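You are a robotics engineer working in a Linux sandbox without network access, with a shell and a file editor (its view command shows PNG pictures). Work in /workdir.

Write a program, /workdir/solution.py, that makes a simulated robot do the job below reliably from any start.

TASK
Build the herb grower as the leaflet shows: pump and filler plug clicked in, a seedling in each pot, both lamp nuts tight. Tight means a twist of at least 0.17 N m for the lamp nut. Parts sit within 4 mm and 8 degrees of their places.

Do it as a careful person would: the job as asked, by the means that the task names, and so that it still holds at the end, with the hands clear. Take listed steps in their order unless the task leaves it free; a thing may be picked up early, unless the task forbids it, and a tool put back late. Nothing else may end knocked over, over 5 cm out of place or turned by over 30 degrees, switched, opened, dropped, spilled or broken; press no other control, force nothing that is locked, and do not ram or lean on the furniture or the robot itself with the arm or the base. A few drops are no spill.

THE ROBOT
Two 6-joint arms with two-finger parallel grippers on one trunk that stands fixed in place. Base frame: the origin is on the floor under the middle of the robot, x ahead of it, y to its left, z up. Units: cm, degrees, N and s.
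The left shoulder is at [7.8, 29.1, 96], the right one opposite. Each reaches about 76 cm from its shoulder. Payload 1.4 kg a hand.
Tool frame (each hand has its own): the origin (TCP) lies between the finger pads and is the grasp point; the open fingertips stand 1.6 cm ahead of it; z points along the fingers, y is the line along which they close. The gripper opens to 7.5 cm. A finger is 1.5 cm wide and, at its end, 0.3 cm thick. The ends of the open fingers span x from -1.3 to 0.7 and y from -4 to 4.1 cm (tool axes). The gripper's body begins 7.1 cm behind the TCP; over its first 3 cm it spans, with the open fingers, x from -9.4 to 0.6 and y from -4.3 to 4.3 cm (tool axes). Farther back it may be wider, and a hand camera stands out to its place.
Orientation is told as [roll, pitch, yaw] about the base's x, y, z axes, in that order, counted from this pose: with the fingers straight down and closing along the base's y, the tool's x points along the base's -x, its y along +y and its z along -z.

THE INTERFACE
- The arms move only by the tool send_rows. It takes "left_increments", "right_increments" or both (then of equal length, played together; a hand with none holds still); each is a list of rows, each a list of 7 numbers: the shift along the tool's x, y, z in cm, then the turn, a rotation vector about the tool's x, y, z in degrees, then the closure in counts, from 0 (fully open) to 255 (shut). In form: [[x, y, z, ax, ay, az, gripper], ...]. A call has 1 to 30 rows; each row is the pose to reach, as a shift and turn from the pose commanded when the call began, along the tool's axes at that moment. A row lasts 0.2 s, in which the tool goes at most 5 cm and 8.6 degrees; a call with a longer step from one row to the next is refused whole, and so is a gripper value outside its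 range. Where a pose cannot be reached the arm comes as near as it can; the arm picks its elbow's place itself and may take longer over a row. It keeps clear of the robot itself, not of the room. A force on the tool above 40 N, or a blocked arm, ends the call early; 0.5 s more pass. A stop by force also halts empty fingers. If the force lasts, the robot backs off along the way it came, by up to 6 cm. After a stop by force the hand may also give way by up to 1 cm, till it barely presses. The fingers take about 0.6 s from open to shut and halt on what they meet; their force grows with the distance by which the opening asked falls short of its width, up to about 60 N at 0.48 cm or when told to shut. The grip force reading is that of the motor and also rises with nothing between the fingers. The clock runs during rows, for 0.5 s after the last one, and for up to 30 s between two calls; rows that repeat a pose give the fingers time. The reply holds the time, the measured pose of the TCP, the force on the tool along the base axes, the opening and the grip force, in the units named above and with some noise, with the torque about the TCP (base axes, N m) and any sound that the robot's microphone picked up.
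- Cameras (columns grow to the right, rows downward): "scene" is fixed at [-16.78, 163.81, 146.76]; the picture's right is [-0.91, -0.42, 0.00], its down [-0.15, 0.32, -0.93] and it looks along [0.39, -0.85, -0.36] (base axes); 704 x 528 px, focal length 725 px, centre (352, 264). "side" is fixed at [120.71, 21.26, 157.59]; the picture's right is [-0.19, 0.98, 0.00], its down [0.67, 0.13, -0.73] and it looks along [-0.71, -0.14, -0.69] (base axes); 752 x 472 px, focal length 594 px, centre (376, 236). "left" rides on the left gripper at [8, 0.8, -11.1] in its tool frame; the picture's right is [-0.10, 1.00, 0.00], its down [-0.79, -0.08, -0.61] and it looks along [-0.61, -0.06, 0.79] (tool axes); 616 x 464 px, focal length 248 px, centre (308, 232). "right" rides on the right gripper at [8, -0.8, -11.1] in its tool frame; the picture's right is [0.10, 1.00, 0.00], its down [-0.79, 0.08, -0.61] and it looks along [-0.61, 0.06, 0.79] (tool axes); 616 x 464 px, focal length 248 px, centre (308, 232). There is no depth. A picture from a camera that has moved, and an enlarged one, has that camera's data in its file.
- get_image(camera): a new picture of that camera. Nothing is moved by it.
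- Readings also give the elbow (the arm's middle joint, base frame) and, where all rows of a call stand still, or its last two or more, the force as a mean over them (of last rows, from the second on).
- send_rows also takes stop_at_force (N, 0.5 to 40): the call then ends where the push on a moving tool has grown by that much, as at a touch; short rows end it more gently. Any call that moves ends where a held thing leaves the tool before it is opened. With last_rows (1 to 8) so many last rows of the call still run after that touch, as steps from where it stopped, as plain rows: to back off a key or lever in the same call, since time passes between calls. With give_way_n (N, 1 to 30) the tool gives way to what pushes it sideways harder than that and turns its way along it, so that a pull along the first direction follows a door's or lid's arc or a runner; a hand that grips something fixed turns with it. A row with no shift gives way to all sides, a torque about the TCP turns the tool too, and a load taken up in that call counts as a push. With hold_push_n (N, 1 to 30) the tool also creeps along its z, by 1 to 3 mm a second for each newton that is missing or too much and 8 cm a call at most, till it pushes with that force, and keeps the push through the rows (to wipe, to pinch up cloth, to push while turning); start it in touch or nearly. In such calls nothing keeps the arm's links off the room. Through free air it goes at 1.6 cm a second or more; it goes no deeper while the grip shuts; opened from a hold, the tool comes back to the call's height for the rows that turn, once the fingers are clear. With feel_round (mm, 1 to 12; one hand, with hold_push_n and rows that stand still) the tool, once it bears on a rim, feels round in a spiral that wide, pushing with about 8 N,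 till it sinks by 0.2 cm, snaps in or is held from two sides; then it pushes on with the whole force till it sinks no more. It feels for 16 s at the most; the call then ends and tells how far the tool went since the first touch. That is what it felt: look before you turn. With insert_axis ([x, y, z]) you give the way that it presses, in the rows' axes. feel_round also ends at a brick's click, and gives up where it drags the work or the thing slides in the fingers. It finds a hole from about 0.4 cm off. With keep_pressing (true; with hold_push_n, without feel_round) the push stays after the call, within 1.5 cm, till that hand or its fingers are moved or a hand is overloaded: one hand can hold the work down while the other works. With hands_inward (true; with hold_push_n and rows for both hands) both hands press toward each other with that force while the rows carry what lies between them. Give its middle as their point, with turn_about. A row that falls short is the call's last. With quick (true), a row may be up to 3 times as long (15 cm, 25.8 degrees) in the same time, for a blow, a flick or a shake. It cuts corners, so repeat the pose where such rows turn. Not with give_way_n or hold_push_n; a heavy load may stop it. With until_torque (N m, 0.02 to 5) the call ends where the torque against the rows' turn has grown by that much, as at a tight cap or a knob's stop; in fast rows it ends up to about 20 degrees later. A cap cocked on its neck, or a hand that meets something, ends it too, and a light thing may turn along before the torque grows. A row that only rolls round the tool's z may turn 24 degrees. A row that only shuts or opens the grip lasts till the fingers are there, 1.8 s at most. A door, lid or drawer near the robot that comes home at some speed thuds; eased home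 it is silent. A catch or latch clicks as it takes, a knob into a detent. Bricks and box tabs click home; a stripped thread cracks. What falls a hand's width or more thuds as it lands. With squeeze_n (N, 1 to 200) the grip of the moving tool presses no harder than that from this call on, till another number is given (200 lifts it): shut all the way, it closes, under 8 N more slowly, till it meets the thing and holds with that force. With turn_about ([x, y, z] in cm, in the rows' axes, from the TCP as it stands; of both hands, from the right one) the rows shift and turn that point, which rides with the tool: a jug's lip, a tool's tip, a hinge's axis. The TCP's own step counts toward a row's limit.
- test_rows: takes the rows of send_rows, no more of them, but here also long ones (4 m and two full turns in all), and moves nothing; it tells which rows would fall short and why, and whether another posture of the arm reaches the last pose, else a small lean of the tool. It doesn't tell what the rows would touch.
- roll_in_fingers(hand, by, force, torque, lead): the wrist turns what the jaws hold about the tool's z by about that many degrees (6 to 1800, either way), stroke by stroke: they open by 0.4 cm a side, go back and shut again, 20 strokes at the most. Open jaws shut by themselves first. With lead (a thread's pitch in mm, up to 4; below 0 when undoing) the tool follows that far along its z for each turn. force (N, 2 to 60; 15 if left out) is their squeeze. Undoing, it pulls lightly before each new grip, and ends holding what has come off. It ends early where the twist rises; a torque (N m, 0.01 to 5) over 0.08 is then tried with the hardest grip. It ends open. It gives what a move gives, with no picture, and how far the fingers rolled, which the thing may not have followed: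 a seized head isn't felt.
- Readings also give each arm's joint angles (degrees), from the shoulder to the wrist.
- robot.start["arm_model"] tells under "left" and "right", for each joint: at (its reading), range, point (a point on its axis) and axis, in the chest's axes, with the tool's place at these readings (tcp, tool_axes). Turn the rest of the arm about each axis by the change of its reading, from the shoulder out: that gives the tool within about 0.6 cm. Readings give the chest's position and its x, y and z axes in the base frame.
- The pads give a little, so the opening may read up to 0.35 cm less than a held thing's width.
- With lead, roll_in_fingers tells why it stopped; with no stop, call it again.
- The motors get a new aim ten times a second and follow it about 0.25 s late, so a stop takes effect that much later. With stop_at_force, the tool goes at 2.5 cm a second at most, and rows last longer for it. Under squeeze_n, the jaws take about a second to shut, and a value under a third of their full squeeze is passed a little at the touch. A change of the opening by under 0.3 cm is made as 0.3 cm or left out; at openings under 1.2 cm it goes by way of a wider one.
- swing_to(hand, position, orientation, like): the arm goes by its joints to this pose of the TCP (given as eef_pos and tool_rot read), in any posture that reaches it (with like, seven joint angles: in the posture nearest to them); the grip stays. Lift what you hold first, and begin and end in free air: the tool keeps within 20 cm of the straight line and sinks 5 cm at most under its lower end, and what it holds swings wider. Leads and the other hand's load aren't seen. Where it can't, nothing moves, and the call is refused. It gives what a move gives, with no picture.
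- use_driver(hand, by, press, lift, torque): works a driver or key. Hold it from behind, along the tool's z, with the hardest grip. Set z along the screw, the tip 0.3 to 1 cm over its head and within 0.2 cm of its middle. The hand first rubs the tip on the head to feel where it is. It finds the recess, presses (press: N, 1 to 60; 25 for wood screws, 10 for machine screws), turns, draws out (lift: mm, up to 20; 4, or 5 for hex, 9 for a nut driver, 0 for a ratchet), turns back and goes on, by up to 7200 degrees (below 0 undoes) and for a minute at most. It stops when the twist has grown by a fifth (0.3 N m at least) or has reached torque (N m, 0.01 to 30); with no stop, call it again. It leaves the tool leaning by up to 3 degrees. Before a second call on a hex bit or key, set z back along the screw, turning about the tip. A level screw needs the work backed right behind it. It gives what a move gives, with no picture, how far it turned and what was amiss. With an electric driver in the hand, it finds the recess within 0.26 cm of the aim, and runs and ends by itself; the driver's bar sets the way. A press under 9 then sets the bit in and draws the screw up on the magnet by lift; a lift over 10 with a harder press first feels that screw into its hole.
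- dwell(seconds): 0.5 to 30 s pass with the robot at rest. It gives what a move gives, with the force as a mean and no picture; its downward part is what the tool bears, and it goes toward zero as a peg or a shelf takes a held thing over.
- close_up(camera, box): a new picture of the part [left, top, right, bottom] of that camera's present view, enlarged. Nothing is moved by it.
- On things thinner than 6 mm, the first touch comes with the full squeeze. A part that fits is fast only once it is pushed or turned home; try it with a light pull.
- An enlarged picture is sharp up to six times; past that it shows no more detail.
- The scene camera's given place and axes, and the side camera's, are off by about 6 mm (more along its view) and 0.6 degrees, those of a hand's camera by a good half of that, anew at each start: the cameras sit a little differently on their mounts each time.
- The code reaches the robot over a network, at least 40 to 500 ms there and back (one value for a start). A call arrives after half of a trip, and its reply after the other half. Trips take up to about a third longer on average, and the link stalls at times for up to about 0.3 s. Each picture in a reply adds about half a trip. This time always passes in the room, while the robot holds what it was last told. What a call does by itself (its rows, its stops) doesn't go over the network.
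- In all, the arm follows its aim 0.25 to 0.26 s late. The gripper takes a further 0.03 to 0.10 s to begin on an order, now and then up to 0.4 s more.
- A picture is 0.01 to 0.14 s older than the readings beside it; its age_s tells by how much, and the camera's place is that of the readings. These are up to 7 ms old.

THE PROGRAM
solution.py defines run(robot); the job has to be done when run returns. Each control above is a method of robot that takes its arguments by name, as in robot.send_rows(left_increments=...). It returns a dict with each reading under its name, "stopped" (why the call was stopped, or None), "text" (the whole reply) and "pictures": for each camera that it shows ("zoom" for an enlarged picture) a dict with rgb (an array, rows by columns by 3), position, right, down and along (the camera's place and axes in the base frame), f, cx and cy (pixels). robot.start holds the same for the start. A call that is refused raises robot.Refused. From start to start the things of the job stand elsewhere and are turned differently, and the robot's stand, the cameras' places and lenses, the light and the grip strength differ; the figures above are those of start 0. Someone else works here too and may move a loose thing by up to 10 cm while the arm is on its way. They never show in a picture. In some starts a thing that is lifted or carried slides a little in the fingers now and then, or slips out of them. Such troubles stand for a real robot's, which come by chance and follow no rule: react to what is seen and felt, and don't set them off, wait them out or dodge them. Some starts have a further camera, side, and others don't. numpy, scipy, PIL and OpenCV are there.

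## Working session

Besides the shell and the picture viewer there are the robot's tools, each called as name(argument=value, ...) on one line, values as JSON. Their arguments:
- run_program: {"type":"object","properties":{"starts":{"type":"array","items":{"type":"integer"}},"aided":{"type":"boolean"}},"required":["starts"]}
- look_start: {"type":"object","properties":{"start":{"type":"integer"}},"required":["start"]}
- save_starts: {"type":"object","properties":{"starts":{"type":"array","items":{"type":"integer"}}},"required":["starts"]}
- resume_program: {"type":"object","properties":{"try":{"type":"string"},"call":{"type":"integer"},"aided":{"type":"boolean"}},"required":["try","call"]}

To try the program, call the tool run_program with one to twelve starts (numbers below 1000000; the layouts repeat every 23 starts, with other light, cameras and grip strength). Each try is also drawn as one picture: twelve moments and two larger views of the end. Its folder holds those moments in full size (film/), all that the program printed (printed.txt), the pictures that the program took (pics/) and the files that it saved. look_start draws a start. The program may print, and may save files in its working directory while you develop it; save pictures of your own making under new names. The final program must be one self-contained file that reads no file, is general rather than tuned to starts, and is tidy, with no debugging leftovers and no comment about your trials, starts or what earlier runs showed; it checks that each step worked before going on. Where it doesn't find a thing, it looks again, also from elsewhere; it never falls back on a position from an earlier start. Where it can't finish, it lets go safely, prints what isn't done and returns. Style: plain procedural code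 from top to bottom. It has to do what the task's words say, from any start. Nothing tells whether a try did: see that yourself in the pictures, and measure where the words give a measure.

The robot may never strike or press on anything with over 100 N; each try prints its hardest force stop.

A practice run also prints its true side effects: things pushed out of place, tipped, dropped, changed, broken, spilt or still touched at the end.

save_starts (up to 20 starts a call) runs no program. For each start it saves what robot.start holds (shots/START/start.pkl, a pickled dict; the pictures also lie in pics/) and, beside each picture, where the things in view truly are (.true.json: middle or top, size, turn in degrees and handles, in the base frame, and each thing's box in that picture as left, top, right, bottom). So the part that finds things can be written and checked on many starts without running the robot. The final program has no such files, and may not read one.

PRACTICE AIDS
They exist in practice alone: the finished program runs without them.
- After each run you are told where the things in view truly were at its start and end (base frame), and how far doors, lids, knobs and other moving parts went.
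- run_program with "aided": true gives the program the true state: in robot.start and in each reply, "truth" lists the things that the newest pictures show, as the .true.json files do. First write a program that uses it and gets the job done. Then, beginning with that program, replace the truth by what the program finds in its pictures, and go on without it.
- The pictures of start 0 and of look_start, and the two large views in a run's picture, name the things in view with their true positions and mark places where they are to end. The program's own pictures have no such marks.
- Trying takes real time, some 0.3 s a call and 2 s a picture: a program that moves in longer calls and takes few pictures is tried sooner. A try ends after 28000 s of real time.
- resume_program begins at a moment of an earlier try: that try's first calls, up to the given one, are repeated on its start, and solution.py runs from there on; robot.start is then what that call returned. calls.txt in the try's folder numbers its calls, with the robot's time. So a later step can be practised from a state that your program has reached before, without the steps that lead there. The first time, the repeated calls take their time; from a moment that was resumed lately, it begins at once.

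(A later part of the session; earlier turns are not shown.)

```bash
cd /workdir && for s in 3 16 6; do echo "== $s"; awk '/take bar/{f=1} /TROUBLE the bar doesn/{f=0} f' runs/048_start$s/log.txt | grep -v -E "^      |home|slip|kept" | cut -c1-175 | tail -24; done
```

```text
== 3
[509 787s]   refit bar n289 m0.99 w0.75 err [-0.13  0.17 -0.14] tilt 0.4/0 |
[514 792s]    fingers 3.74 57.1 [ 0.54 -0.47 -0.23]
[515 793s]    fingers 3.74 56.8 [-0.37 -0.42  0.17]
[519 799s]   refit bar n926 m0.85 w0.79 err [-0.02  0.18 -0.01] tilt 8.1/8 | tank n0 m0.00 w0.00 err [-0.03  0.24  0.05] tilt 0.1/0 |
[523 804s]   refit bar n394 m0.90 w0.73 err [-0.13  0.04 -0.02] tilt 8.0/8 | post n146 m0.89 w0.62 err [0.13 0.53 0.05] tilt 0.1/0 |
[525 808s]  peck [-0.  0.] touch [0.39 0.   0.1 ] landed [ 0.41  0.27 -0.05] [-4.7 -0.1  2.2]
[527 812s]  peck [ 0.03 -0.09] touch [0.15 0.   0.04] landed [ 0.17  0.16 -0.03] [ 0.2 -0.6  3.3]
[529 816s]  peck [-0.07  0.01] touch [-0.06  0.07  0.01] landed [-0.02  0.26 -0.05] [ 2.8 -0.6  3.6]
[531 820s]  peck [0.07 0.13] touch [0.12 0.1  0.02] landed [ 0.2   0.35 -0.05] [-3.5 -0.5  3.8]
[534 823s]   refit bar n392 m0.91 w0.75 err [-0.09  0.06  0.03] tilt 9.8/10 | post n155 m0.78 w0.92 err [0.19 0.36 0.07] tilt 0.1/1 |
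[536 828s]  peck [-0. -0.] touch [-0.01 -0.   -0.02] landed [ 0.07  0.14 -0.05] [ 2.5 -0.4  3. ]
[538 832s]  peck [-0.06  0.23] touch [-0.04  0.19  0.03] landed [ 0.03  0.33 -0.02] [2.2 0.9 4.6]
[540 836s]  peck [ 0.12 -0.08] touch [-0.27 -0.19 -1.11] landed [-0.44 -0.19 -1.95] [-0.9  0.2 -0.6]
[543 839s]   refit bar n296 m0.82 w0.60 err [ 0.13  0.22 -0.06] tilt 8.2/8 | post n123 m0.79 w0.68 err [-0.13  0.37  0.05] tilt 0.1/0 |
[545 842s]   refit bar n293 m0.81 w0.67 err [ 0.14  0.19 -0.08] tilt 8.3/8 | post n123 m0.85 w0.72 err [-0.07  0.35  0.04] tilt 0.1/0 |
[547 846s]  peck [-0.  0.] touch [-0.14  0.2  -0.2 ] landed [-0.08  0.22 -0.61] [ 4.1 -1.2  1.9]
[548 847s] down [-0.08 -0.08 -0.28 -1.38  0.79 -0.23] [-0.6 -0.2  1.9]
[550 849s]    fingers 4.54 0.1 [ 1.78 -0.24  1.32]
[553 851s]   refit bar n1121 m0.40 w0.24 err [ 0.17  0.25 -0.81] tilt 1.3/4 | tank n0 m0.00 w0.00 err [-0.08  0.16  0.13] tilt 0.1/0 |
[553 851s] seat bar [0.47 0.03 0.33] [-0.9   0.79  0.07]
[556 861s]   refit bar n1720 m0.50 w0.33 err [ 0.26  0.14 -0.67] tilt 0.4/4 | tank n201 m0.88 w0.60 err [-0.09  0.07  0.09] tilt 0.1/0 |
[556 861s] seat bar [ 0.45 -0.07  0.52] [-0.16 -0.36 -0.17]
[558 867s]   refit bar n2419 m0.61 w0.29 err [ 0.27  0.1  -0.69] tilt 1.7/4 | tank n375 m0.90 w0.79 err [-0.11 -0.    0.05] tilt 0.1/0 |
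[558 867s] seat bar [ 0.48 -0.11  0.54] [-0.7  -1.61  0.11]
== 16
[542 804s] take bar right 41.42 [63.24 10.2  75.57] tilt 0 tool [ 0.17  0.75 -0.64] rest False
[545 808s]   refit bar n494 m1.00 w0.96 err [-0.08  0.04 -0.13] tilt 0.3/0 |
[549 813s]    fingers 3.72 53.7 [-1.1  -0.67  0.61]
[550 813s]    fingers 3.72 53.7 [-0.33 -0.15  0.66]
[554 820s]   refit bar n906 m0.90 w0.98 err [-0.16  0.01 -0.02] tilt 8.5/9 | tank n170 m0.78 w0.81 err [ 0.03  0.02 -0.03] tilt 0.1/0 |
[557 824s]   refit bar n473 m1.00 w0.99 err [-0.14 -0.02 -0.09] tilt 8.3/8 | post n78 m0.92 w0.81 err [ 0.05  0.15 -0.03] tilt 0.1/1 |
[559 828s]  peck [-0. -0.] touch [-0.4  -0.21 -0.84] landed [-0.52 -0.28 -1.75] [4.7 2.1 0.8]
[563 832s]   refit bar n572 m1.00 w1.00 err [-0.12 -0.02 -0.1 ] tilt 8.0/8 | post n175 m0.94 w0.57 err [-0.12 -0.01 -0.06] tilt 0.1/0 |
[565 836s]  peck [ 0. -0.] touch [-0.38  0.17  0.01] landed [-0.17  0.22 -0.54] [-4.  -2.6  0.5]
[567 841s]  peck [-0.03  0.09] touch [-0.41  0.1  -0.24] landed [-0.07  0.09 -0.72] [-6.9 -2.8 -0.7]
[568 842s] down [ 0.09 -0.37 -0.45 -1.04 -0.55 -0.75] [2.9 1.9 1.7]
[570 845s]    fingers 4.63 0.0 [-0.36 -0.24 -0.13]
[573 847s]   refit bar n1228 m0.46 w0.25 err [ 0.68 -0.13 -1.06] tilt 13.0/13 | tank n176 m0.88 w0.82 err [-0.01 -0.02 -0.06] tilt 0.1/0 |
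[573 847s] seat bar [0.38 0.04 0.18] [-13.07   0.34  -1.05]
[576 856s]   refit bar n1709 m0.94 w0.82 err [ 0.02  0.   -0.18] tilt 13.2/13 | tank n292 m0.88 w0.87 err [ 0.04 -0.03 -0.1 ] tilt 0.1/0 |
[576 856s] seat bar [0.52 0.75 1.09] [-12.86  -3.54   1.29]
[578 860s]   refit bar n2174 m0.99 w0.94 err [ 0.06  0.03 -0.24] tilt 13.4/13 | tank n375 m0.89 w0.88 err [ 0.05 -0.02 -0.11] tilt 0.1/0 |
[578 860s] seat bar [0.53 0.72 1.04] [-12.97  -3.66   1.32]
== 6
[559 941s] take bar right 53.09 [64.44  0.16 75.69] tilt 0 tool [ 0.11  0.76 -0.64] rest False
[562 945s]   refit bar n601 m0.99 w0.97 err [ 0.04 -0.01 -0.01] tilt 0.3/0 |
[567 951s]    fingers 3.74 50.8 [ 2.95 -0.71  1.56]
[568 952s]    fingers 3.74 51.0 [ 1.96 -1.36  1.68]
[570 958s] resync (0.7912472705625001, 1.885091309712787)
[573 960s]   refit bar n1096 m0.98 w0.94 err [ 0.12 -0.08 -0.03] tilt 7.3/7 | tank n71 m0.69 w0.41 err [0.01 0.15 0.12] tilt 0.1/0 |
[576 965s]   refit bar n555 m0.99 w0.97 err [ 0.13 -0.1   0.16] tilt 7.8/8 | post n76 m0.91 w0.81 err [0.13 0.12 0.1 ] tilt 0.0/0 |
[578 970s]  peck [ 0. -0.] touch [ 0.05 -0.07 -0.42] landed [-0.21 -0.18 -1.7 ] [ 0.6 -0.1 -0.1]
[582 973s]   refit bar n715 m0.99 w0.96 err [ 0.09 -0.    0.06] tilt 8.6/9 | post n169 m0.95 w0.70 err [0.03 0.11 0.07] tilt 0.1/1 |
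[584 979s]  peck [ 0. -0.] touch [-0.18  0.15  0.03] landed [ 0.21 -0.07 -1.09] [-3.7 -0.1  1.4]
[585 980s] down [-0.07 -0.47 -0.12 -1.12  0.81 -0.62] [0.9 0.  0.8]
[587 984s]    fingers 4.63 0.1 [ 0.01 -0.14  0.32]
[590 985s]   refit bar n1172 m0.38 w0.30 err [ 0.1  -0.25 -0.72] tilt 1.3/4 | tank n175 m0.71 w0.40 err [0.05 0.1  0.07] tilt 0.0/0 |
[590 985s] seat bar [-0.06 -0.05  0.48] [ 0.22 -1.31  0.09]
[593 995s]   refit bar n1776 m0.71 w0.41 err [ 0.1  -0.02 -0.1 ] tilt 3.9/4 | tank n376 m0.84 w0.71 err [0.01 0.06 0.03] tilt 0.0/0 |
[593 995s] seat bar [ 0.21 -0.09  1.15] [-0.04 -3.92  0.03]
[595 1000s]   refit bar n2265 m0.93 w0.79 err [ 0.08 -0.01 -0.1 ] tilt 4.0/4 | tank n522 m0.77 w0.73 err [ 0.    0.06 -0.01] tilt 0.0/0 |
[595 1000s] seat bar [ 0.22 -0.08  1.19] [-0.13 -4.03  0.07]
```

```bash
cd /workdir && wc -l src/*.py && cat src/parts.py src/arms.py
```

```text
   172 src/arms.py
   130 src/calib.py
   187 src/find.py
   123 src/fit.py
   125 src/geo.py
   135 src/ground.py
    44 src/hand.py
   203 src/job.py
   140 src/kin.py
    32 src/parts.py
   323 src/plan.py
   293 src/seat.py
    81 src/see.py
   364 src/skills.py
    19 src/survey.py
  2371 total


# ---------------------------------------------------------------- the kit

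SOCKETS = (-15.2, 15.2)
POT_HOLES = (-10.6, -5.2, 5.2, 10.6)

SHAPES = dict(
    tank=shape(solid(block(13.87, 4.96, 0, 6.0, bevel=0.25), WHITE, [hollow(block(13.62, 4.72, 0.4, 6.0), True)]),
               *[solid(block(1.24, 1.24, 0, 5.55, x=x), WHITE, [hollow(block(0.76, 0.76, 2.4, 5.55, x=x), True)])
                 for x in SOCKETS],
               solid(lathe((1.77, 0.4), (1.77, 1.33)), GREEN, [hollow(lathe((1.45, 0.4), (1.45, 1.33)))])),
    deck=shape(solid(block(13.9, 5.0, 0.7, 1.03), GREEN, [hollow(lathe((1.94, 0.7), (1.94, 1.03), x=x)) for x in POT_HOLES]),
               solid(block(13.4, 4.5, 0, 0.7), GREEN, [hollow(block(13.2, 4.3, 0, 0.7))]),
               solid(lathe((1.49, 1.03), (1.49, 3.07)), GREEN, [hollow(lathe((1.0, 1.03), (1.0, 3.07)))])),
    bar=shape(solid(block(16.8, 1.9, 0, 1.28), WHITE, [hollow(lathe((0.41, 0), (0.41, 1.28), x=x)) for x in SOCKETS]),
              solid(block(10.95, 0.78, 1.28, 1.55), GREEN)),
    post=shape(solid(block(0.69, 0.69, 0, 14.95, bevel=0.06), METAL), solid(lathe((0.29, 14.95), (0.29, 17.0), (0.17, 17.15)), METAL)),
    pot=shape(solid(lathe((1.35, 0), (1.83, 3.18)), BLACK, [hollow(lathe((1.2, 0.3), (1.65, 3.18)), True)]),
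              solid(lathe((2.29, 3.18), (2.29, 4.28)), BLACK, [hollow(lathe((1.7, 3.18), (1.7, 4.28)))])),
    pump=shape(solid(lathe((1.39, 0), (1.39, 2.4)), BLACK), solid(lathe((1.22, 2.4), (1.22, 3.95)), BLACK),
               solid(lathe((0.38, 3.95), (0.38, 4.47)), BLUE)),
    seedling=shape(solid(lathe((0.95, 0), (1.47, 2.8), (1.49, 4.8)), BROWN), solid(block(0.1, 0.1, 4.8, 6.7), GREEN, (), False)),
    plug=shape(solid(lathe((0.88, 0), (0.88, 0.6)), BLUE), solid(lathe((1.45, 0.6), (1.45, 1.8)), BLUE)),
    nut=shape(solid(lathe((1.19, 0), (1.24, 0.15), (1.24, 1.05), (1.19, 1.2)), GREEN, [hollow(lathe((0.32, 0), (0.32, 1.2)))])))

COUNTS = dict(tank=1, deck=1, bar=1, post=2, pot=4, pump=1, seedling=4, plug=1, nut=2)

# The tilts at which each part can rest, and the height over the table at which it is looked for.
RESTS = dict(tank=(0,), deck=(0,), bar=(0,), post=(90,), pot=(0, 75, 180), pump=(0, 92), seedling=(0, 80),
             plug=(0, 45, 90, 180), nut=(0, 90))
HEIGHTS = dict(tank=6.3, deck=1.9, bar=2.0, post=2.4, pot=2.8, pump=1.9, seedling=2.0, plug=1.6, nut=1.2)


# ---------------------------------------------------------------- where an arm truly is

JOB = {}
ARMS = {}

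# An arm's faults: joint zeros, sag per N m, backlash, the slack of joint 5, the trim and the camera's seat.
# The trim is a shift and turn of the whole arm, made by the joints, that takes out most of what the zeros do to the tool.
ZEROS, SAG, LASH, SLACK, TRIM, SEAT = (slice(a, b) for a, b in ((0, 6), (6, 12), (12, 18), (18, 19), (19, 25), (25, 31)))
USUAL_FAULTS = np.r_[[0] * 6, 0, 0.044, 0.04, 0.34, 0.33, 0.3, -0.1, [-0.045] * 5, 0.15, 0.08, 0, -0.18, 0, -0.72, [0] * 7]
FAULT_DOUBT = np.r_[1, 0.7, 0.7, [3.5] * 3, [0.008] * 3, [0.08] * 3, [0.03] * 6, 0.05, [0.12] * 3, [0.15] * 3, [0.3] * 6]
TRIM_PER_ZERO = np.array([[0, 0, 0.46, 0.41, 0, 0], [0, 0, 0, 0, -0.142, 0.079], [0, 0, 0.18, -0.081, 0, 0],
                          [0, 0, 0, 0, 0, 0], [0, -0.88, -0.33, 0, 0, 0], [-1, 0, 0, 0, -0.246, 0]])
MOST_TRIM = 8.6


class Trouble(Exception):
    """A step that didn't go as it should."""


def begin(robot):
    JOB.clear()
    JOB.update(robot=robot, scene=[dict(kind="trunk", shape=TRUNK, T=pose())], lenses={}, lost={}, clicked=False, attempt=0)
    for camera, picture in robot.start["pictures"].items():
        JOB["lenses"][camera] = dict(lens_of(picture), T=camera_read(picture), gain=np.ones(3, np.float32))
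    for hand in HANDS:
        read = pose_read(hand, robot.start)
        ARMS[hand] = dict(command=read, aim=read, lead=np.zeros(6), way=np.zeros(6), counts=0, load=None, faults=USUAL_FAULTS.copy(),
                          mount=inv(read) @ camera_read(robot.start["pictures"][hand]))
    note(robot.start)


def lens_of(picture):
    return dict(f=picture["f"], centre=np.array([picture["cx"], picture["cy"]]) - 0.5, size=np.array(picture["rgb"].shape[1::-1]))


def camera_read(picture):
    axes = np.array([picture["right"], picture["down"], picture["along"]]).T
    return pose(picture["position"], Rotation.from_matrix(axes).as_matrix())


def joint_errors(hand, q, way):
    """How far the joints are from their readings, and how that changes with each of the arm's faults."""
    T, places, axes = chain(hand, q)
    centres = np.array([places[1], (places[1] + places[2]) / 2, (places[2] + places[3]) / 2,
                        places[4] + 5 * axes[4], places[4], apply(T, [-4.2, 0, -9])])
    borne = np.triu(np.tile([0, 1.5, 1.0, 0.45, 0.4, 0.7], (6, 1))) * 0.0981
    levers = borne @ centres - borne.sum(1)[:, None] * places
    torques = axes[:, 1] * levers[:, 0] - axes[:, 0] * levers[:, 1]
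    trimming = np.linalg.inv(np.c_[np.radians(np.cross(axes, ARM_BASE[hand] - places)), axes].T)
    trim = trimming @ ARMS[hand]["faults"][TRIM]
    worst = np.abs(trim).argmax()
    effects = np.c_[np.eye(6), np.diag(torques), np.diag(way), np.eye(6)[4] * np.tanh(torques / 0.1),
                    trimming * MOST_TRIM / max(MOST_TRIM, abs(trim[worst])), np.zeros((6, 6))]
    errors = effects @ ARMS[hand]["faults"]
    if abs(trim[worst]) > MOST_TRIM:
        effects[:, TRIM] -= np.outer(trim / trim[worst], effects[worst, TRIM])
    return errors, effects


def readings_for(hand, true, way=np.zeros(6)):
    q = true
    for _ in range(4):
        q = np.maximum(true - joint_errors(hand, q, way)[0], JOINT_LOW - 1)
    return q


def seat_of(hand):
    seat = ARMS[hand]["faults"][SEAT]
    return pose(seat[:3], turn(seat[3:]))


def note(reply):
    """Take a reply's readings, and work out where the arms and their loads truly are."""
    JOB["reply"] = reply
    JOB["clicked"] |= any(line.startswith("heard") and ("snap" in line or "click" in line) for line in reply["text"].split("\n"))
    for hand, arm in ARMS.items():
        q = joints_read(hand, reply)
        true = q + joint_errors(hand, q, arm["way"])[0]
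        arm.update(q=q, true=true, read=pose_read(hand, reply), width=reply[hand + "_grip_width"],
                   force=np.array(reply.get(hand + "_mean force", reply[hand + "_ft_force"])),
                   moment=np.array(reply[hand + "_moment"]))
        arm["mend"] = chain(hand, true)[0] @ inv(chain(hand, q)[0])
        arm["T"] = arm["mend"] @ arm["read"]
        if arm["load"]:
            arm["load"]["T"] = arm["T"] @ arm["grasp"]


def ask(control, **arguments):
    reply = getattr(JOB["robot"], control)(**arguments)
    note(reply)
    return reply


def reach(hand, T, margin=3.0):
    """True joint angles for a true tool pose, or None where they or their readings would be out of range."""
    q = joints_for(hand, T)
    least = leeway(q).min()
    if margin < least < margin + MOST_TRIM:
        least = leeway(q - joint_errors(hand, q, np.zeros(6))[0]).min()
    return q if least > margin else None


def robot_bodies(hand):
    return arm_bodies(hand, ARMS[hand]["true"], ARMS[hand]["width"])


# ---------------------------------------------------------------- moving an arm

def counts_for(width):
    return int(np.clip(round((7.5 - width) * 34.3), 0, 255))


def commands_for(hand, path):
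    """The poses to command for a path of true joint angles."""
    arm = ARMS[hand]
    commands = []
    for before, q in zip([arm["true"]] + path, path):
        arm["way"] = np.clip(arm["way"] + (q - before) / 0.4, -1, 1)
        commands.append(chain(hand, readings_for(hand, q, arm["way"]))[0])
    arm["aim"] = chain(hand, path[-1])[0]
    return commands


def in_steps(start, poses, length=4.8, degrees=8.4):
    """The poses, with more between them wherever a step would be longer than allowed."""
    steps = []
    for A, B in zip([start] + poses, poses):
        count = max(1, math.ceil(max(np.divide(gap(A, B), (length, degrees)))))
        steps += [between(A, B, (i + 1) / count) for i in range(count)]
    return steps


def send(commands, **options):
    """Play commanded poses for one hand or both."""
    most = 25 if options.get("quick") else 8.4
    commands = {hand: in_steps(ARMS[hand]["command"], poses, 4.8, most) for hand, poses in commands.items()}
    count = max(map(len, commands.values()))
    for first in range(0, count, 30):
        rows = {}
        for hand, poses in commands.items():
            arm = ARMS[hand]
            batch = [poses[min(i, len(poses) - 1)] for i in range(first, min(first + 30, count))]
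            steps = [inv(arm["command"]) @ T for T in batch]
            rows[hand + "_increments"] = [[*D[:3, 3].tolist(), *turn_of(D).tolist(), arm["counts"]] for D in steps]
            arm["command"] = batch[-1]
        stopped = ask("send_rows", **rows, **options)["stopped"]
        if stopped:
            for hand in commands:
                anchor(hand)
            raise Trouble(stopped)


def anchor(hand):
    """Command an arm to stand where it is, so that its commanded pose is known again."""
    arm, reply = ARMS[hand], JOB["reply"]
    arm.update(command=arm["read"], aim=arm["T"], lead=np.zeros(6))
    with contextlib.suppress(JOB["robot"].Refused):
        ask("swing_to", hand=hand, position=reply[hand + "_eef_pos"], orientation=reply[hand + "_tool_rot"],
            like=reply[hand + "_joint angles"])


def follow(hand, path, **options):
    send({hand: commands_for(hand, path)}, **options)


def by_joints(hand, a, b, length=3.5, degrees=7.0):
    """A path that turns all joints evenly from one set of angles to another."""
    poses = [chain(hand, a + (b - a) * s)[0] for s in np.linspace(0, 1, 5)]
    count = max(1, math.ceil(4 * np.max([np.divide(gap(A, B), (length, degrees)) for A, B in zip(poses, poses[1:])])))
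    return [a + (b - a) * (i + 1) / count for i in range(count)]
```

```bash
cd /workdir && cat src/skills.py
```

```text
# ---------------------------------------------------------------- fine moves

# The joints' stiffness in N m a radian, and the angles by which their friction can hold them off their aim.
STIFFNESS = np.array([80.0, 80.0, 80.0, 10.0, 10.0, 10.0])
STICKING = np.array([0.3, 0.3, 0.5, 0.7, 0.7, 0.6])


def led(hand, T):
    """The pose to aim at: as far beyond the one wanted as the joints' friction has been found to need."""
    lead = ARMS[hand]["lead"]
    return pose(T[:3, 3] + lead[:3], turn(lead[3:]) @ T[:3, :3])


def miss_of(hand, T):
    return np.r_[T[:3, 3] - ARMS[hand]["T"][:3, 3], turn_of(T @ inv(ARMS[hand]["T"]))]


def glide(hand, T, step=1.0):
    follow(hand, path_through(hand, in_steps(ARMS[hand]["aim"], [led(hand, T)], step, 6)))
    return miss_of(hand, T)


def home_in(hand, T, within, tries=4):
    for _ in range(tries):
        miss = glide(hand, T)
        say('   home', miss, ARMS[hand]["force"])  # DEV
        if np.all(np.abs(miss) < within * np.array([1, 1, 1.5, 8, 8, 8])):
            return
        ARMS[hand]["lead"] += 0.7 * np.clip(miss, -0.5, 0.5)


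def lift(hand, rise):
    """Raise a hand, as far as it can go of the way asked."""
    ARMS[hand]["lead"] = np.zeros(6)
    for share in (1, 0.7, 0.4):
        above = over(hand, ARMS[hand]["T"], share * rise)
        if above is not None:
            glide(hand, above)
            return


def set_fingers(hand, width, squeeze=200):
    arm = ARMS[hand]
    arm["counts"] = counts_for(width)
    for _ in range(4):
        before = arm["width"]
        with contextlib.suppress(Trouble):
            send({hand: [arm["command"]]}, squeeze_n=squeeze)
        say('   fingers', arm["width"], JOB["reply"][hand + "_grip_force"], arm["force"])  # DEV
        if min(abs(arm["width"] - before), abs(arm["width"] - width)) < 0.12:
            return


def shut_on(hand, kind):
    """Shut the fingers on a part.

    They move by jerks of 0.3 cm, so on a seedling they start from where the first jerk ends in a light hold."""
    arm, width = ARMS[hand], WIDTHS[kind]
    if kind != "seedling":
        set_fingers(hand, width - 1, SQUEEZES[kind])
        return
    for count in range(8):
        set_fingers(hand, width + 0.26)
        if 0.12 < arm["width"] - width < 0.29:
            set_fingers(hand, 0, SQUEEZES[kind])
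            if arm["width"] < width - 0.6 or JOB["reply"][hand + "_grip_force"] > 2.8 - 0.25 * count:
                return
        else:
            set_fingers(hand, width + 0.7 + 0.1 * count)


def grips(hand, kind):
    return -0.6 < ARMS[hand]["width"] - WIDTHS[kind] < 0.35 and JOB["reply"][hand + "_grip_force"] > 0.6


def bearing(hand, q, point, force):
    """How far the joints have to be asked beyond where they are, to push with a force at a point."""
    _, places, axes = chain(hand, q)
    return np.degrees(np.cross(axes, point - places) @ force / 100 / STIFFNESS)


def press(hand, T, point, force):
    """Bear straight down on a point from a tool pose, then ease off."""
    q, = path_through(hand, [T])
    beyond = bearing(hand, q, point, -force * UP)
    follow(hand, [q + share * beyond for share in (0.3, 0.53, 0.77, 1, 1, 1, 0.5, 0.5 / force)])
    say(' pressed', force, miss_of(hand, T), ARMS[hand]["force"], JOB["clicked"])  # DEV


# ---------------------------------------------------------------- close looks

def look(cameras, points, margin):
    """Enlarged views of some points and what is round them, from those of the cameras that have any in their picture."""
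    return [take(camera, np.vstack([points + margin * nudge for nudge in ALL_NUDGES[:, :3]])) for camera in cameras
            for view in [camera_now(camera)] if in_picture(view, *project(view, points), 10).any()]


def corners_of(body):
    return apply(body["T"], body["shape"]["skin"])


def grower():
    """The tank and all that has been built onto it. Each has its seat, which is its pose in the tank's frame."""
    return [body for body in JOB["scene"] if "seat" in body]


def whole_grower(doubt=1.0):
    """The grower as a group to be fitted, with each part put back on its seat."""
    T = of_kind("tank")[0]["T"]
    for body in grower():
        body["T"] = T @ body["seat"]
    return grower(), (0.15 * doubt, 0.15 * doubt, 0.03, 0.02, 0.02, 0.6 * doubt), T


def refit(views, groups, reaches=(0.5, 0.25, 0.12), steady=False):
    """Fit bodies anew, but let none that is round spin about its axis."""
    round_ones = [(body, body["T"]) for group in groups for body in group[0] if SYMMETRY.get(body["kind"], 180) < 90]
    lines = fit(views, groups, JOB["scene"], reaches, steady)
    for body, before in round_ones:
        body["T"] = body["T"] @ pose(R=turn(-turn_of(inv(before) @ body["T"]) * UP))
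    if not steady: shot(views, lines); say('  refit', *['%s n%d m%.2f w%.2f %s |' % (g[0][0]['kind'], g[0][0]['seen'], g[0][0]['match'], g[0][0]['weakest'], truly(g[0][0])) for g in groups])  # DEV


def sight(hand, body):
    """Look closely at a loose part and correct its pose. It is given up as lost if it isn't there."""
    doubt = (0.4, 0.4, 0.03, 1, 1, 4) if body["square"] else (0.4, 0.4, 0.1, 5, 5, 5)
    refit(look([hand], corners_of(body), 1.5), [alone(body, *doubt)], (0.9, 0.5, 0.25, 0.12))
    if body["weakest"] < 0.45 * 0.85 ** JOB["attempt"]:
        lose(body)
        raise Trouble("the %s isn't where it was" % body["kind"])


def is_gone(body):
    """Whether the last views should have shown a body and didn't."""
    return body["seen"] > 40 and body["weakest"] < 0.3 * 0.85 ** JOB["attempt"]


def lose(body):
    forget(body)
    body.pop("seat", None)
    JOB["lost"][body["kind"]] = middle_of(body)


def follow_slip(hand, views):
    """See whether a load has slid or swung between the fingers since it was taken, and leave it where it fits best."""
    arm, body = ARMS[hand], ARMS[hand]["load"]
    pad = arm["T"] @ pose(PAD * UP)

    def tried(T, doubt, reaches):
        body["T"] = T
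        refit(views, [([body], doubt, pad)], reaches, True)
        return body["match"] * body["seen"] / (body["seen"] + 15), body["T"]
    held = tried(arm["T"] @ arm["taken"], FIRM_HOLD, (0.4, 0.25, 0.12))[0]
    last = arm["T"] @ arm["grasp"]
    step = min(20, 90 / np.linalg.norm(corners_of(body) - pad[:3, 3], axis=1).max())
    best, T = 0, last
    for slide, swing in itertools.product((0, 0.9), sorted(step * np.arange(-4, 5), key=abs)):
        if max(best, held - 0.1) < 0.7 and abs(swing) < 45:
            start = shifted(about(pad[:3, 3], swing * pad[:3, 1]) @ last, -slide * UP)
            best, T = max((best, T), tried(start, LOOSE_HOLD, (1.0, 0.6, 0.3, 0.12)), key=lambda result: result[0])
    say('  slip? held %.2f best %.2f' % (held, best), gap(T, arm["T"] @ arm["taken"]))  # DEV
    if best > held + 0.06:
        arm["taken"] = inv(arm["T"]) @ T
    body["T"] = arm["T"] @ arm["taken"]


def measure(hand, points, host=None):
    """Find how a load sits in the hand, and where the part of the grower stands that is to take it."""
    arm, body = ARMS[hand], ARMS[hand]["load"]
    if not grips(hand, body["kind"]):
        raise Trouble("the %s has left the fingers" % body["kind"])
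    views = look(HANDS if host else [hand], points, 12 if body["kind"] == "deck" else 4)
    groups = [([body], FIRM_HOLD, arm["T"] @ pose(PAD * UP))]
    if host:
        refit(views, [whole_grower()], (1.0, 0.5, 0.25), True)
        groups.append(alone(host, 0.1, 0.1, 0.02, 0.01, 0.01, 0.3))
    follow_slip(hand, views)
    refit(views, groups, (0.35, 0.2, 0.12))
    arm["grasp"] = inv(arm["T"]) @ body["T"]
    if host and is_gone(host):
        raise Trouble("the %s isn't where it was" % host["kind"])


# ---------------------------------------------------------------- taking and putting

# How far a load may be from where it is believed to be in the fingers, along and about the tool's axes.
FIRM_HOLD, LOOSE_HOLD = (0.12, 0.06, 0.12, 1, 2, 1), (0.6, 0.06, 0.6, 1.5, 12, 1.5)


def pick(hand, body, T):
    arm, kind = ARMS[hand], body["kind"]
    hold = inv(body["T"]) @ T
    park(other_of(hand))
    hover(hand, T, 5, opening_for(kind, False))
    sight(hand, body)
    if max(np.divide(gap(T, body["T"] @ hold), (0.4, 4))) > 1 and \
            crowding(hand, body["T"] @ hold, 5, opening_for(kind, False), world_for(hand)) == np.inf:
        raise Trouble("the %s lies otherwise than it seemed to" % kind)
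    T = body["T"] @ hold
    home_in(hand, pose(0.6 * T[:3, 3] + 0.4 * arm["T"][:3, 3], T[:3, :3]), 0.2)
    home_in(hand, T, 0.1, 3)
    shut_on(hand, kind)
    if not grips(hand, kind):
        set_fingers(hand, opening_for(kind, False))
        lose(body)
        raise Trouble("the fingers missed the %s" % kind)
    off = pose(-PAD * UP) @ inv(arm["T"]) @ T @ pose(PAD * UP)
    grasp = pose(PAD * UP + off[:3, 3] * [1, 0, 1], turn(turn_of(off) * [0, 1, 0])) @ pose(-PAD * UP) @ inv(hold)
    arm.update(load=body, grasp=grasp, taken=grasp)
    lift(hand, 5)


def carry(hand, station, seated):
    """Bring a load over a place, turned as suits the arm best. Gives that turn."""
    arm, kind = ARMS[hand], ARMS[hand]["load"]["kind"]
    world, rise = world_with(hand, arm["load"], station), rise_of(kind, seated)
    tools = station @ spins_of(kind) @ inv(arm["grasp"])
    costs = [cost + (cost < np.inf and crowding(hand, shifted(T, 0.4 * UP), rise - 0.4, opening_for(kind, seated) - 0.3, world))
             for T, cost in zip(tools, awkwardness(hand, tools))]
    if min(costs) == np.inf:
        raise Trouble("the %s can't be put there as it is held" % kind)
    hover(hand, tools[np.argmin(costs)], rise)
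    return spins_of(kind)[np.argmin(costs)]


def offer(hand, station, host=None):
    """Bring a load over a place, told in the frame of its host if it has one, and look at it there.

    Gives the place, turned as the load is."""
    arm = ARMS[hand]
    for _ in range(3):
        place = host["T"] @ station if host else station
        spin, before = carry(hand, place, bool(host)), arm["grasp"]
        measure(hand, np.vstack([corners_of(arm["load"]), place[:3, 3] + 3 * UP]), host)
        if max(np.divide(gap(inv(before), inv(arm["grasp"])), (0.4, 5))) < 1:
            break
    return station @ spin


def let_go(hand, rise, seated):
    arm = ARMS[hand]
    kind, arm["load"] = arm["load"]["kind"], None
    set_fingers(hand, opening_for(kind, seated))
    lift(hand, rise)


def set_down(hand, rest):
    arm, body = ARMS[hand], ARMS[hand]["load"]
    rest = offer(hand, rest)
    T = rest @ inv(arm["grasp"])
    home_in(hand, shifted(T, 0.8 * UP), 0.15)
    glide(hand, shifted(T, -0.1 * UP), 0.4)
    let_go(hand, 5, False)
    body.update(T=rest, square=True)
    sight(hand, body)


def set_down_anywhere(hand):
    """Put a load down at the nearest free place that the hand can get to."""
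    arm, body = ARMS[hand], ARMS[hand]["load"]
    kind = body["kind"]

    def cost(rest):
        return awkwardness(hand, rest @ spins_of(kind) @ inv(arm["grasp"])).min() + math.dist(rest[:3, 3], arm["T"][:3, 3]) / 8
    for rest in sorted(free_rests(body, 80), key=cost)[:20]:
        with contextlib.suppress(Trouble):
            if arm["load"] and grips(hand, kind):
                set_down(hand, rest)
    if arm["load"]:
        raise Trouble("the %s can't be put down" % kind)


def put_aside(body, away_from):
    for rest in free_rests(body, 60):
        plan = clearances(rest[None, :3, 3], away_from + grower(), 10)[0] > 9 and rest[2, 2] > 0.9 and plan_moves(body, rest, [])
        if plan and plan[3] < 25:
            pick(plan[0], body, plan[1])
            set_down(plan[0], rest)
            return


def clear_site(tank):
    """Move aside each nut that would be hard to get at once the lamp stands."""
    lamp = [dict(kind="lamp", shape=SHAPES[kind], T=tank["T"] @ pose([x, 0, height]))
            for kind, _, places, height, _ in STEPS if kind in ("post", "bar") for x in places]
    for nut in of_kind("nut"):
        now = plan_moves(nut, nut["T"], [])
        JOB["scene"] += lamp
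        then = plan_moves(nut, nut["T"], [])
        del JOB["scene"][-len(lamp):]
        say('site', middle_of(nut), now and now[3], then and then[3])  # DEV
        if now and (not then or then[3] > max(now[3] + 8, 30)):
            put_aside(nut, [dict(tank, T=shifted(tank["T"], 10 * unit(tank["T"][:3, 3] * [1, 1, 0])))])


def plan_draw(bar, seat):
    """How best to hook the shut fingers behind the bar and draw it nearer: the hand, its two poses and the bar's last one."""
    turns = np.array([pose(R=tool_turn(*angles)) for angles in itertools.product(range(-120, 121, 15), range(0, 51, 10), range(-50, 51, 10))])
    others = world_of([body for body in JOB["scene"] if body["kind"] not in ("table", "mat", "bar", "nut")], [])
    T, plans = bar["T"], []
    far = np.sign(T[:2, 1] @ T[:2, 3])
    for x in (-14.5, 0, 14.5):
        for pull in range(2, 11):
            drawn = T @ (about(np.array([-0.6 * x, 0, 0]), -np.degrees(far * pull / (1.6 * x)) * UP) if x else pose([0, -far * pull, 0]))
            if room_of([dict(bar, T=drawn)], others) < 0.2:
                break
            plan = plan_moves(bar, seat, [], drawn)
            tools = np.array([pose(apply(T, [x, far * y, 0.55])) @ turns @ pose(-1.55 * UP) for y in (3.3, 2.7 - pull)])
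            for hand in HANDS:
                cost = awkwardness(hand, tools).sum(0) + 20 * (turns[:, :3, 2] @ T[:3, 1]) ** 2
                plans += [((plan[3] if plan else 70) + cost[i] / 2 - 2 * pull, hand, tools[:, i], drawn) for i in np.argsort(cost)[:6]]
    for cost, hand, tools, drawn in sorted(plans, key=lambda plan: plan[0]):
        world = world_with(hand, bar, shifted(T, -2 * UP))
        if cost < np.inf and sum(crowding(hand, tool, 4, 0, world) for tool in tools) < np.inf:
            print('   draw', round(cost, 1), hand, tools[:, :3, 3].ravel(), tools[0, :3, 2], turn_of(drawn @ inv(T)), joints_for(hand, tools[0]).round())  # DEV
            return hand, *tools, drawn
    raise Trouble("the bar can't be drawn nearer")


def draw_bar(bar, seat):
    hand, behind, near, drawn = plan_draw(bar, seat)
    swept = [dict(bar, T=between(bar["T"], drawn, share)) for share in (0.3, 0.7, 1)]
    for nut in of_kind("nut"):
        if clearances(middle_of(nut)[None], swept, 5)[0] < 4:
            put_aside(nut, swept)
    park(other_of(hand))
    hover(hand, behind, 4, 0.2)
    before = bar["T"]
    sight(hand, bar)
    if max(np.divide(gap(before, bar["T"]), (0.5, 2))) > 1:
        return
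    home_in(hand, shifted(behind, 1.4 * UP), 0.2, 1)
    home_in(hand, behind, 0.2, 2)
    glide(hand, shifted(near, np.clip(glide(hand, near, 0.7)[:3], -1.2, 1.2) * [1, 1, 0.5]))
    say('pulled', miss_of(hand, near), ARMS[hand]["force"])  # DEV
    glide(hand, between(near, behind, 0.2))
    lift(hand, 4)
    bar["T"] = drawn
    refit([take(hand)], [alone(bar, 1.5, 1.5, 0.03, 0.1, 0.1, 6)], (2.5, 1.5, 0.8, 0.4, 0.2))


def bring(kind, seat):
    """Get a loose part into a hand so that it can be put on a seat, by way of other places if need be. Gives the hand."""
    for _ in range(7):
        loose = sorted((body for body in of_kind(kind) if "seat" not in body), key=lambda body: math.dist(middle_of(body), seat[:3, 3]))
        plans = [(*plan, body) for body in loose for plan in [plan_moves(body, seat, [])] if plan]
        for body in loose:
            if all(plan[3] > (100 if kind == "bar" else 32 if body is loose[0] else 50) for plan in plans):
                plans += [(*plan, body) for plan in [plan_moves(body, seat, free_rests(body))] if plan]
        if plans:
            hand, T, rest, cost, body = min(plans, key=lambda plan: plan[3])
            say('take', kind, hand, cost, middle_of(body), 'tilt %d' % angle(body["T"][:3, 2], UP), 'tool', T[:3, 2], 'rest', rest is not None and rest[:3, 3])  # DEV
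            pick(hand, body, T)
            if rest is None:
                return hand
            set_down(hand, rest)
        elif kind == "bar" and loose[0]["square"]:
            draw_bar(loose[0], seat)
        elif loose:
            lose(loose[0])
            break
    raise Trouble("no way was found to get the %s to its seat" % kind)
```

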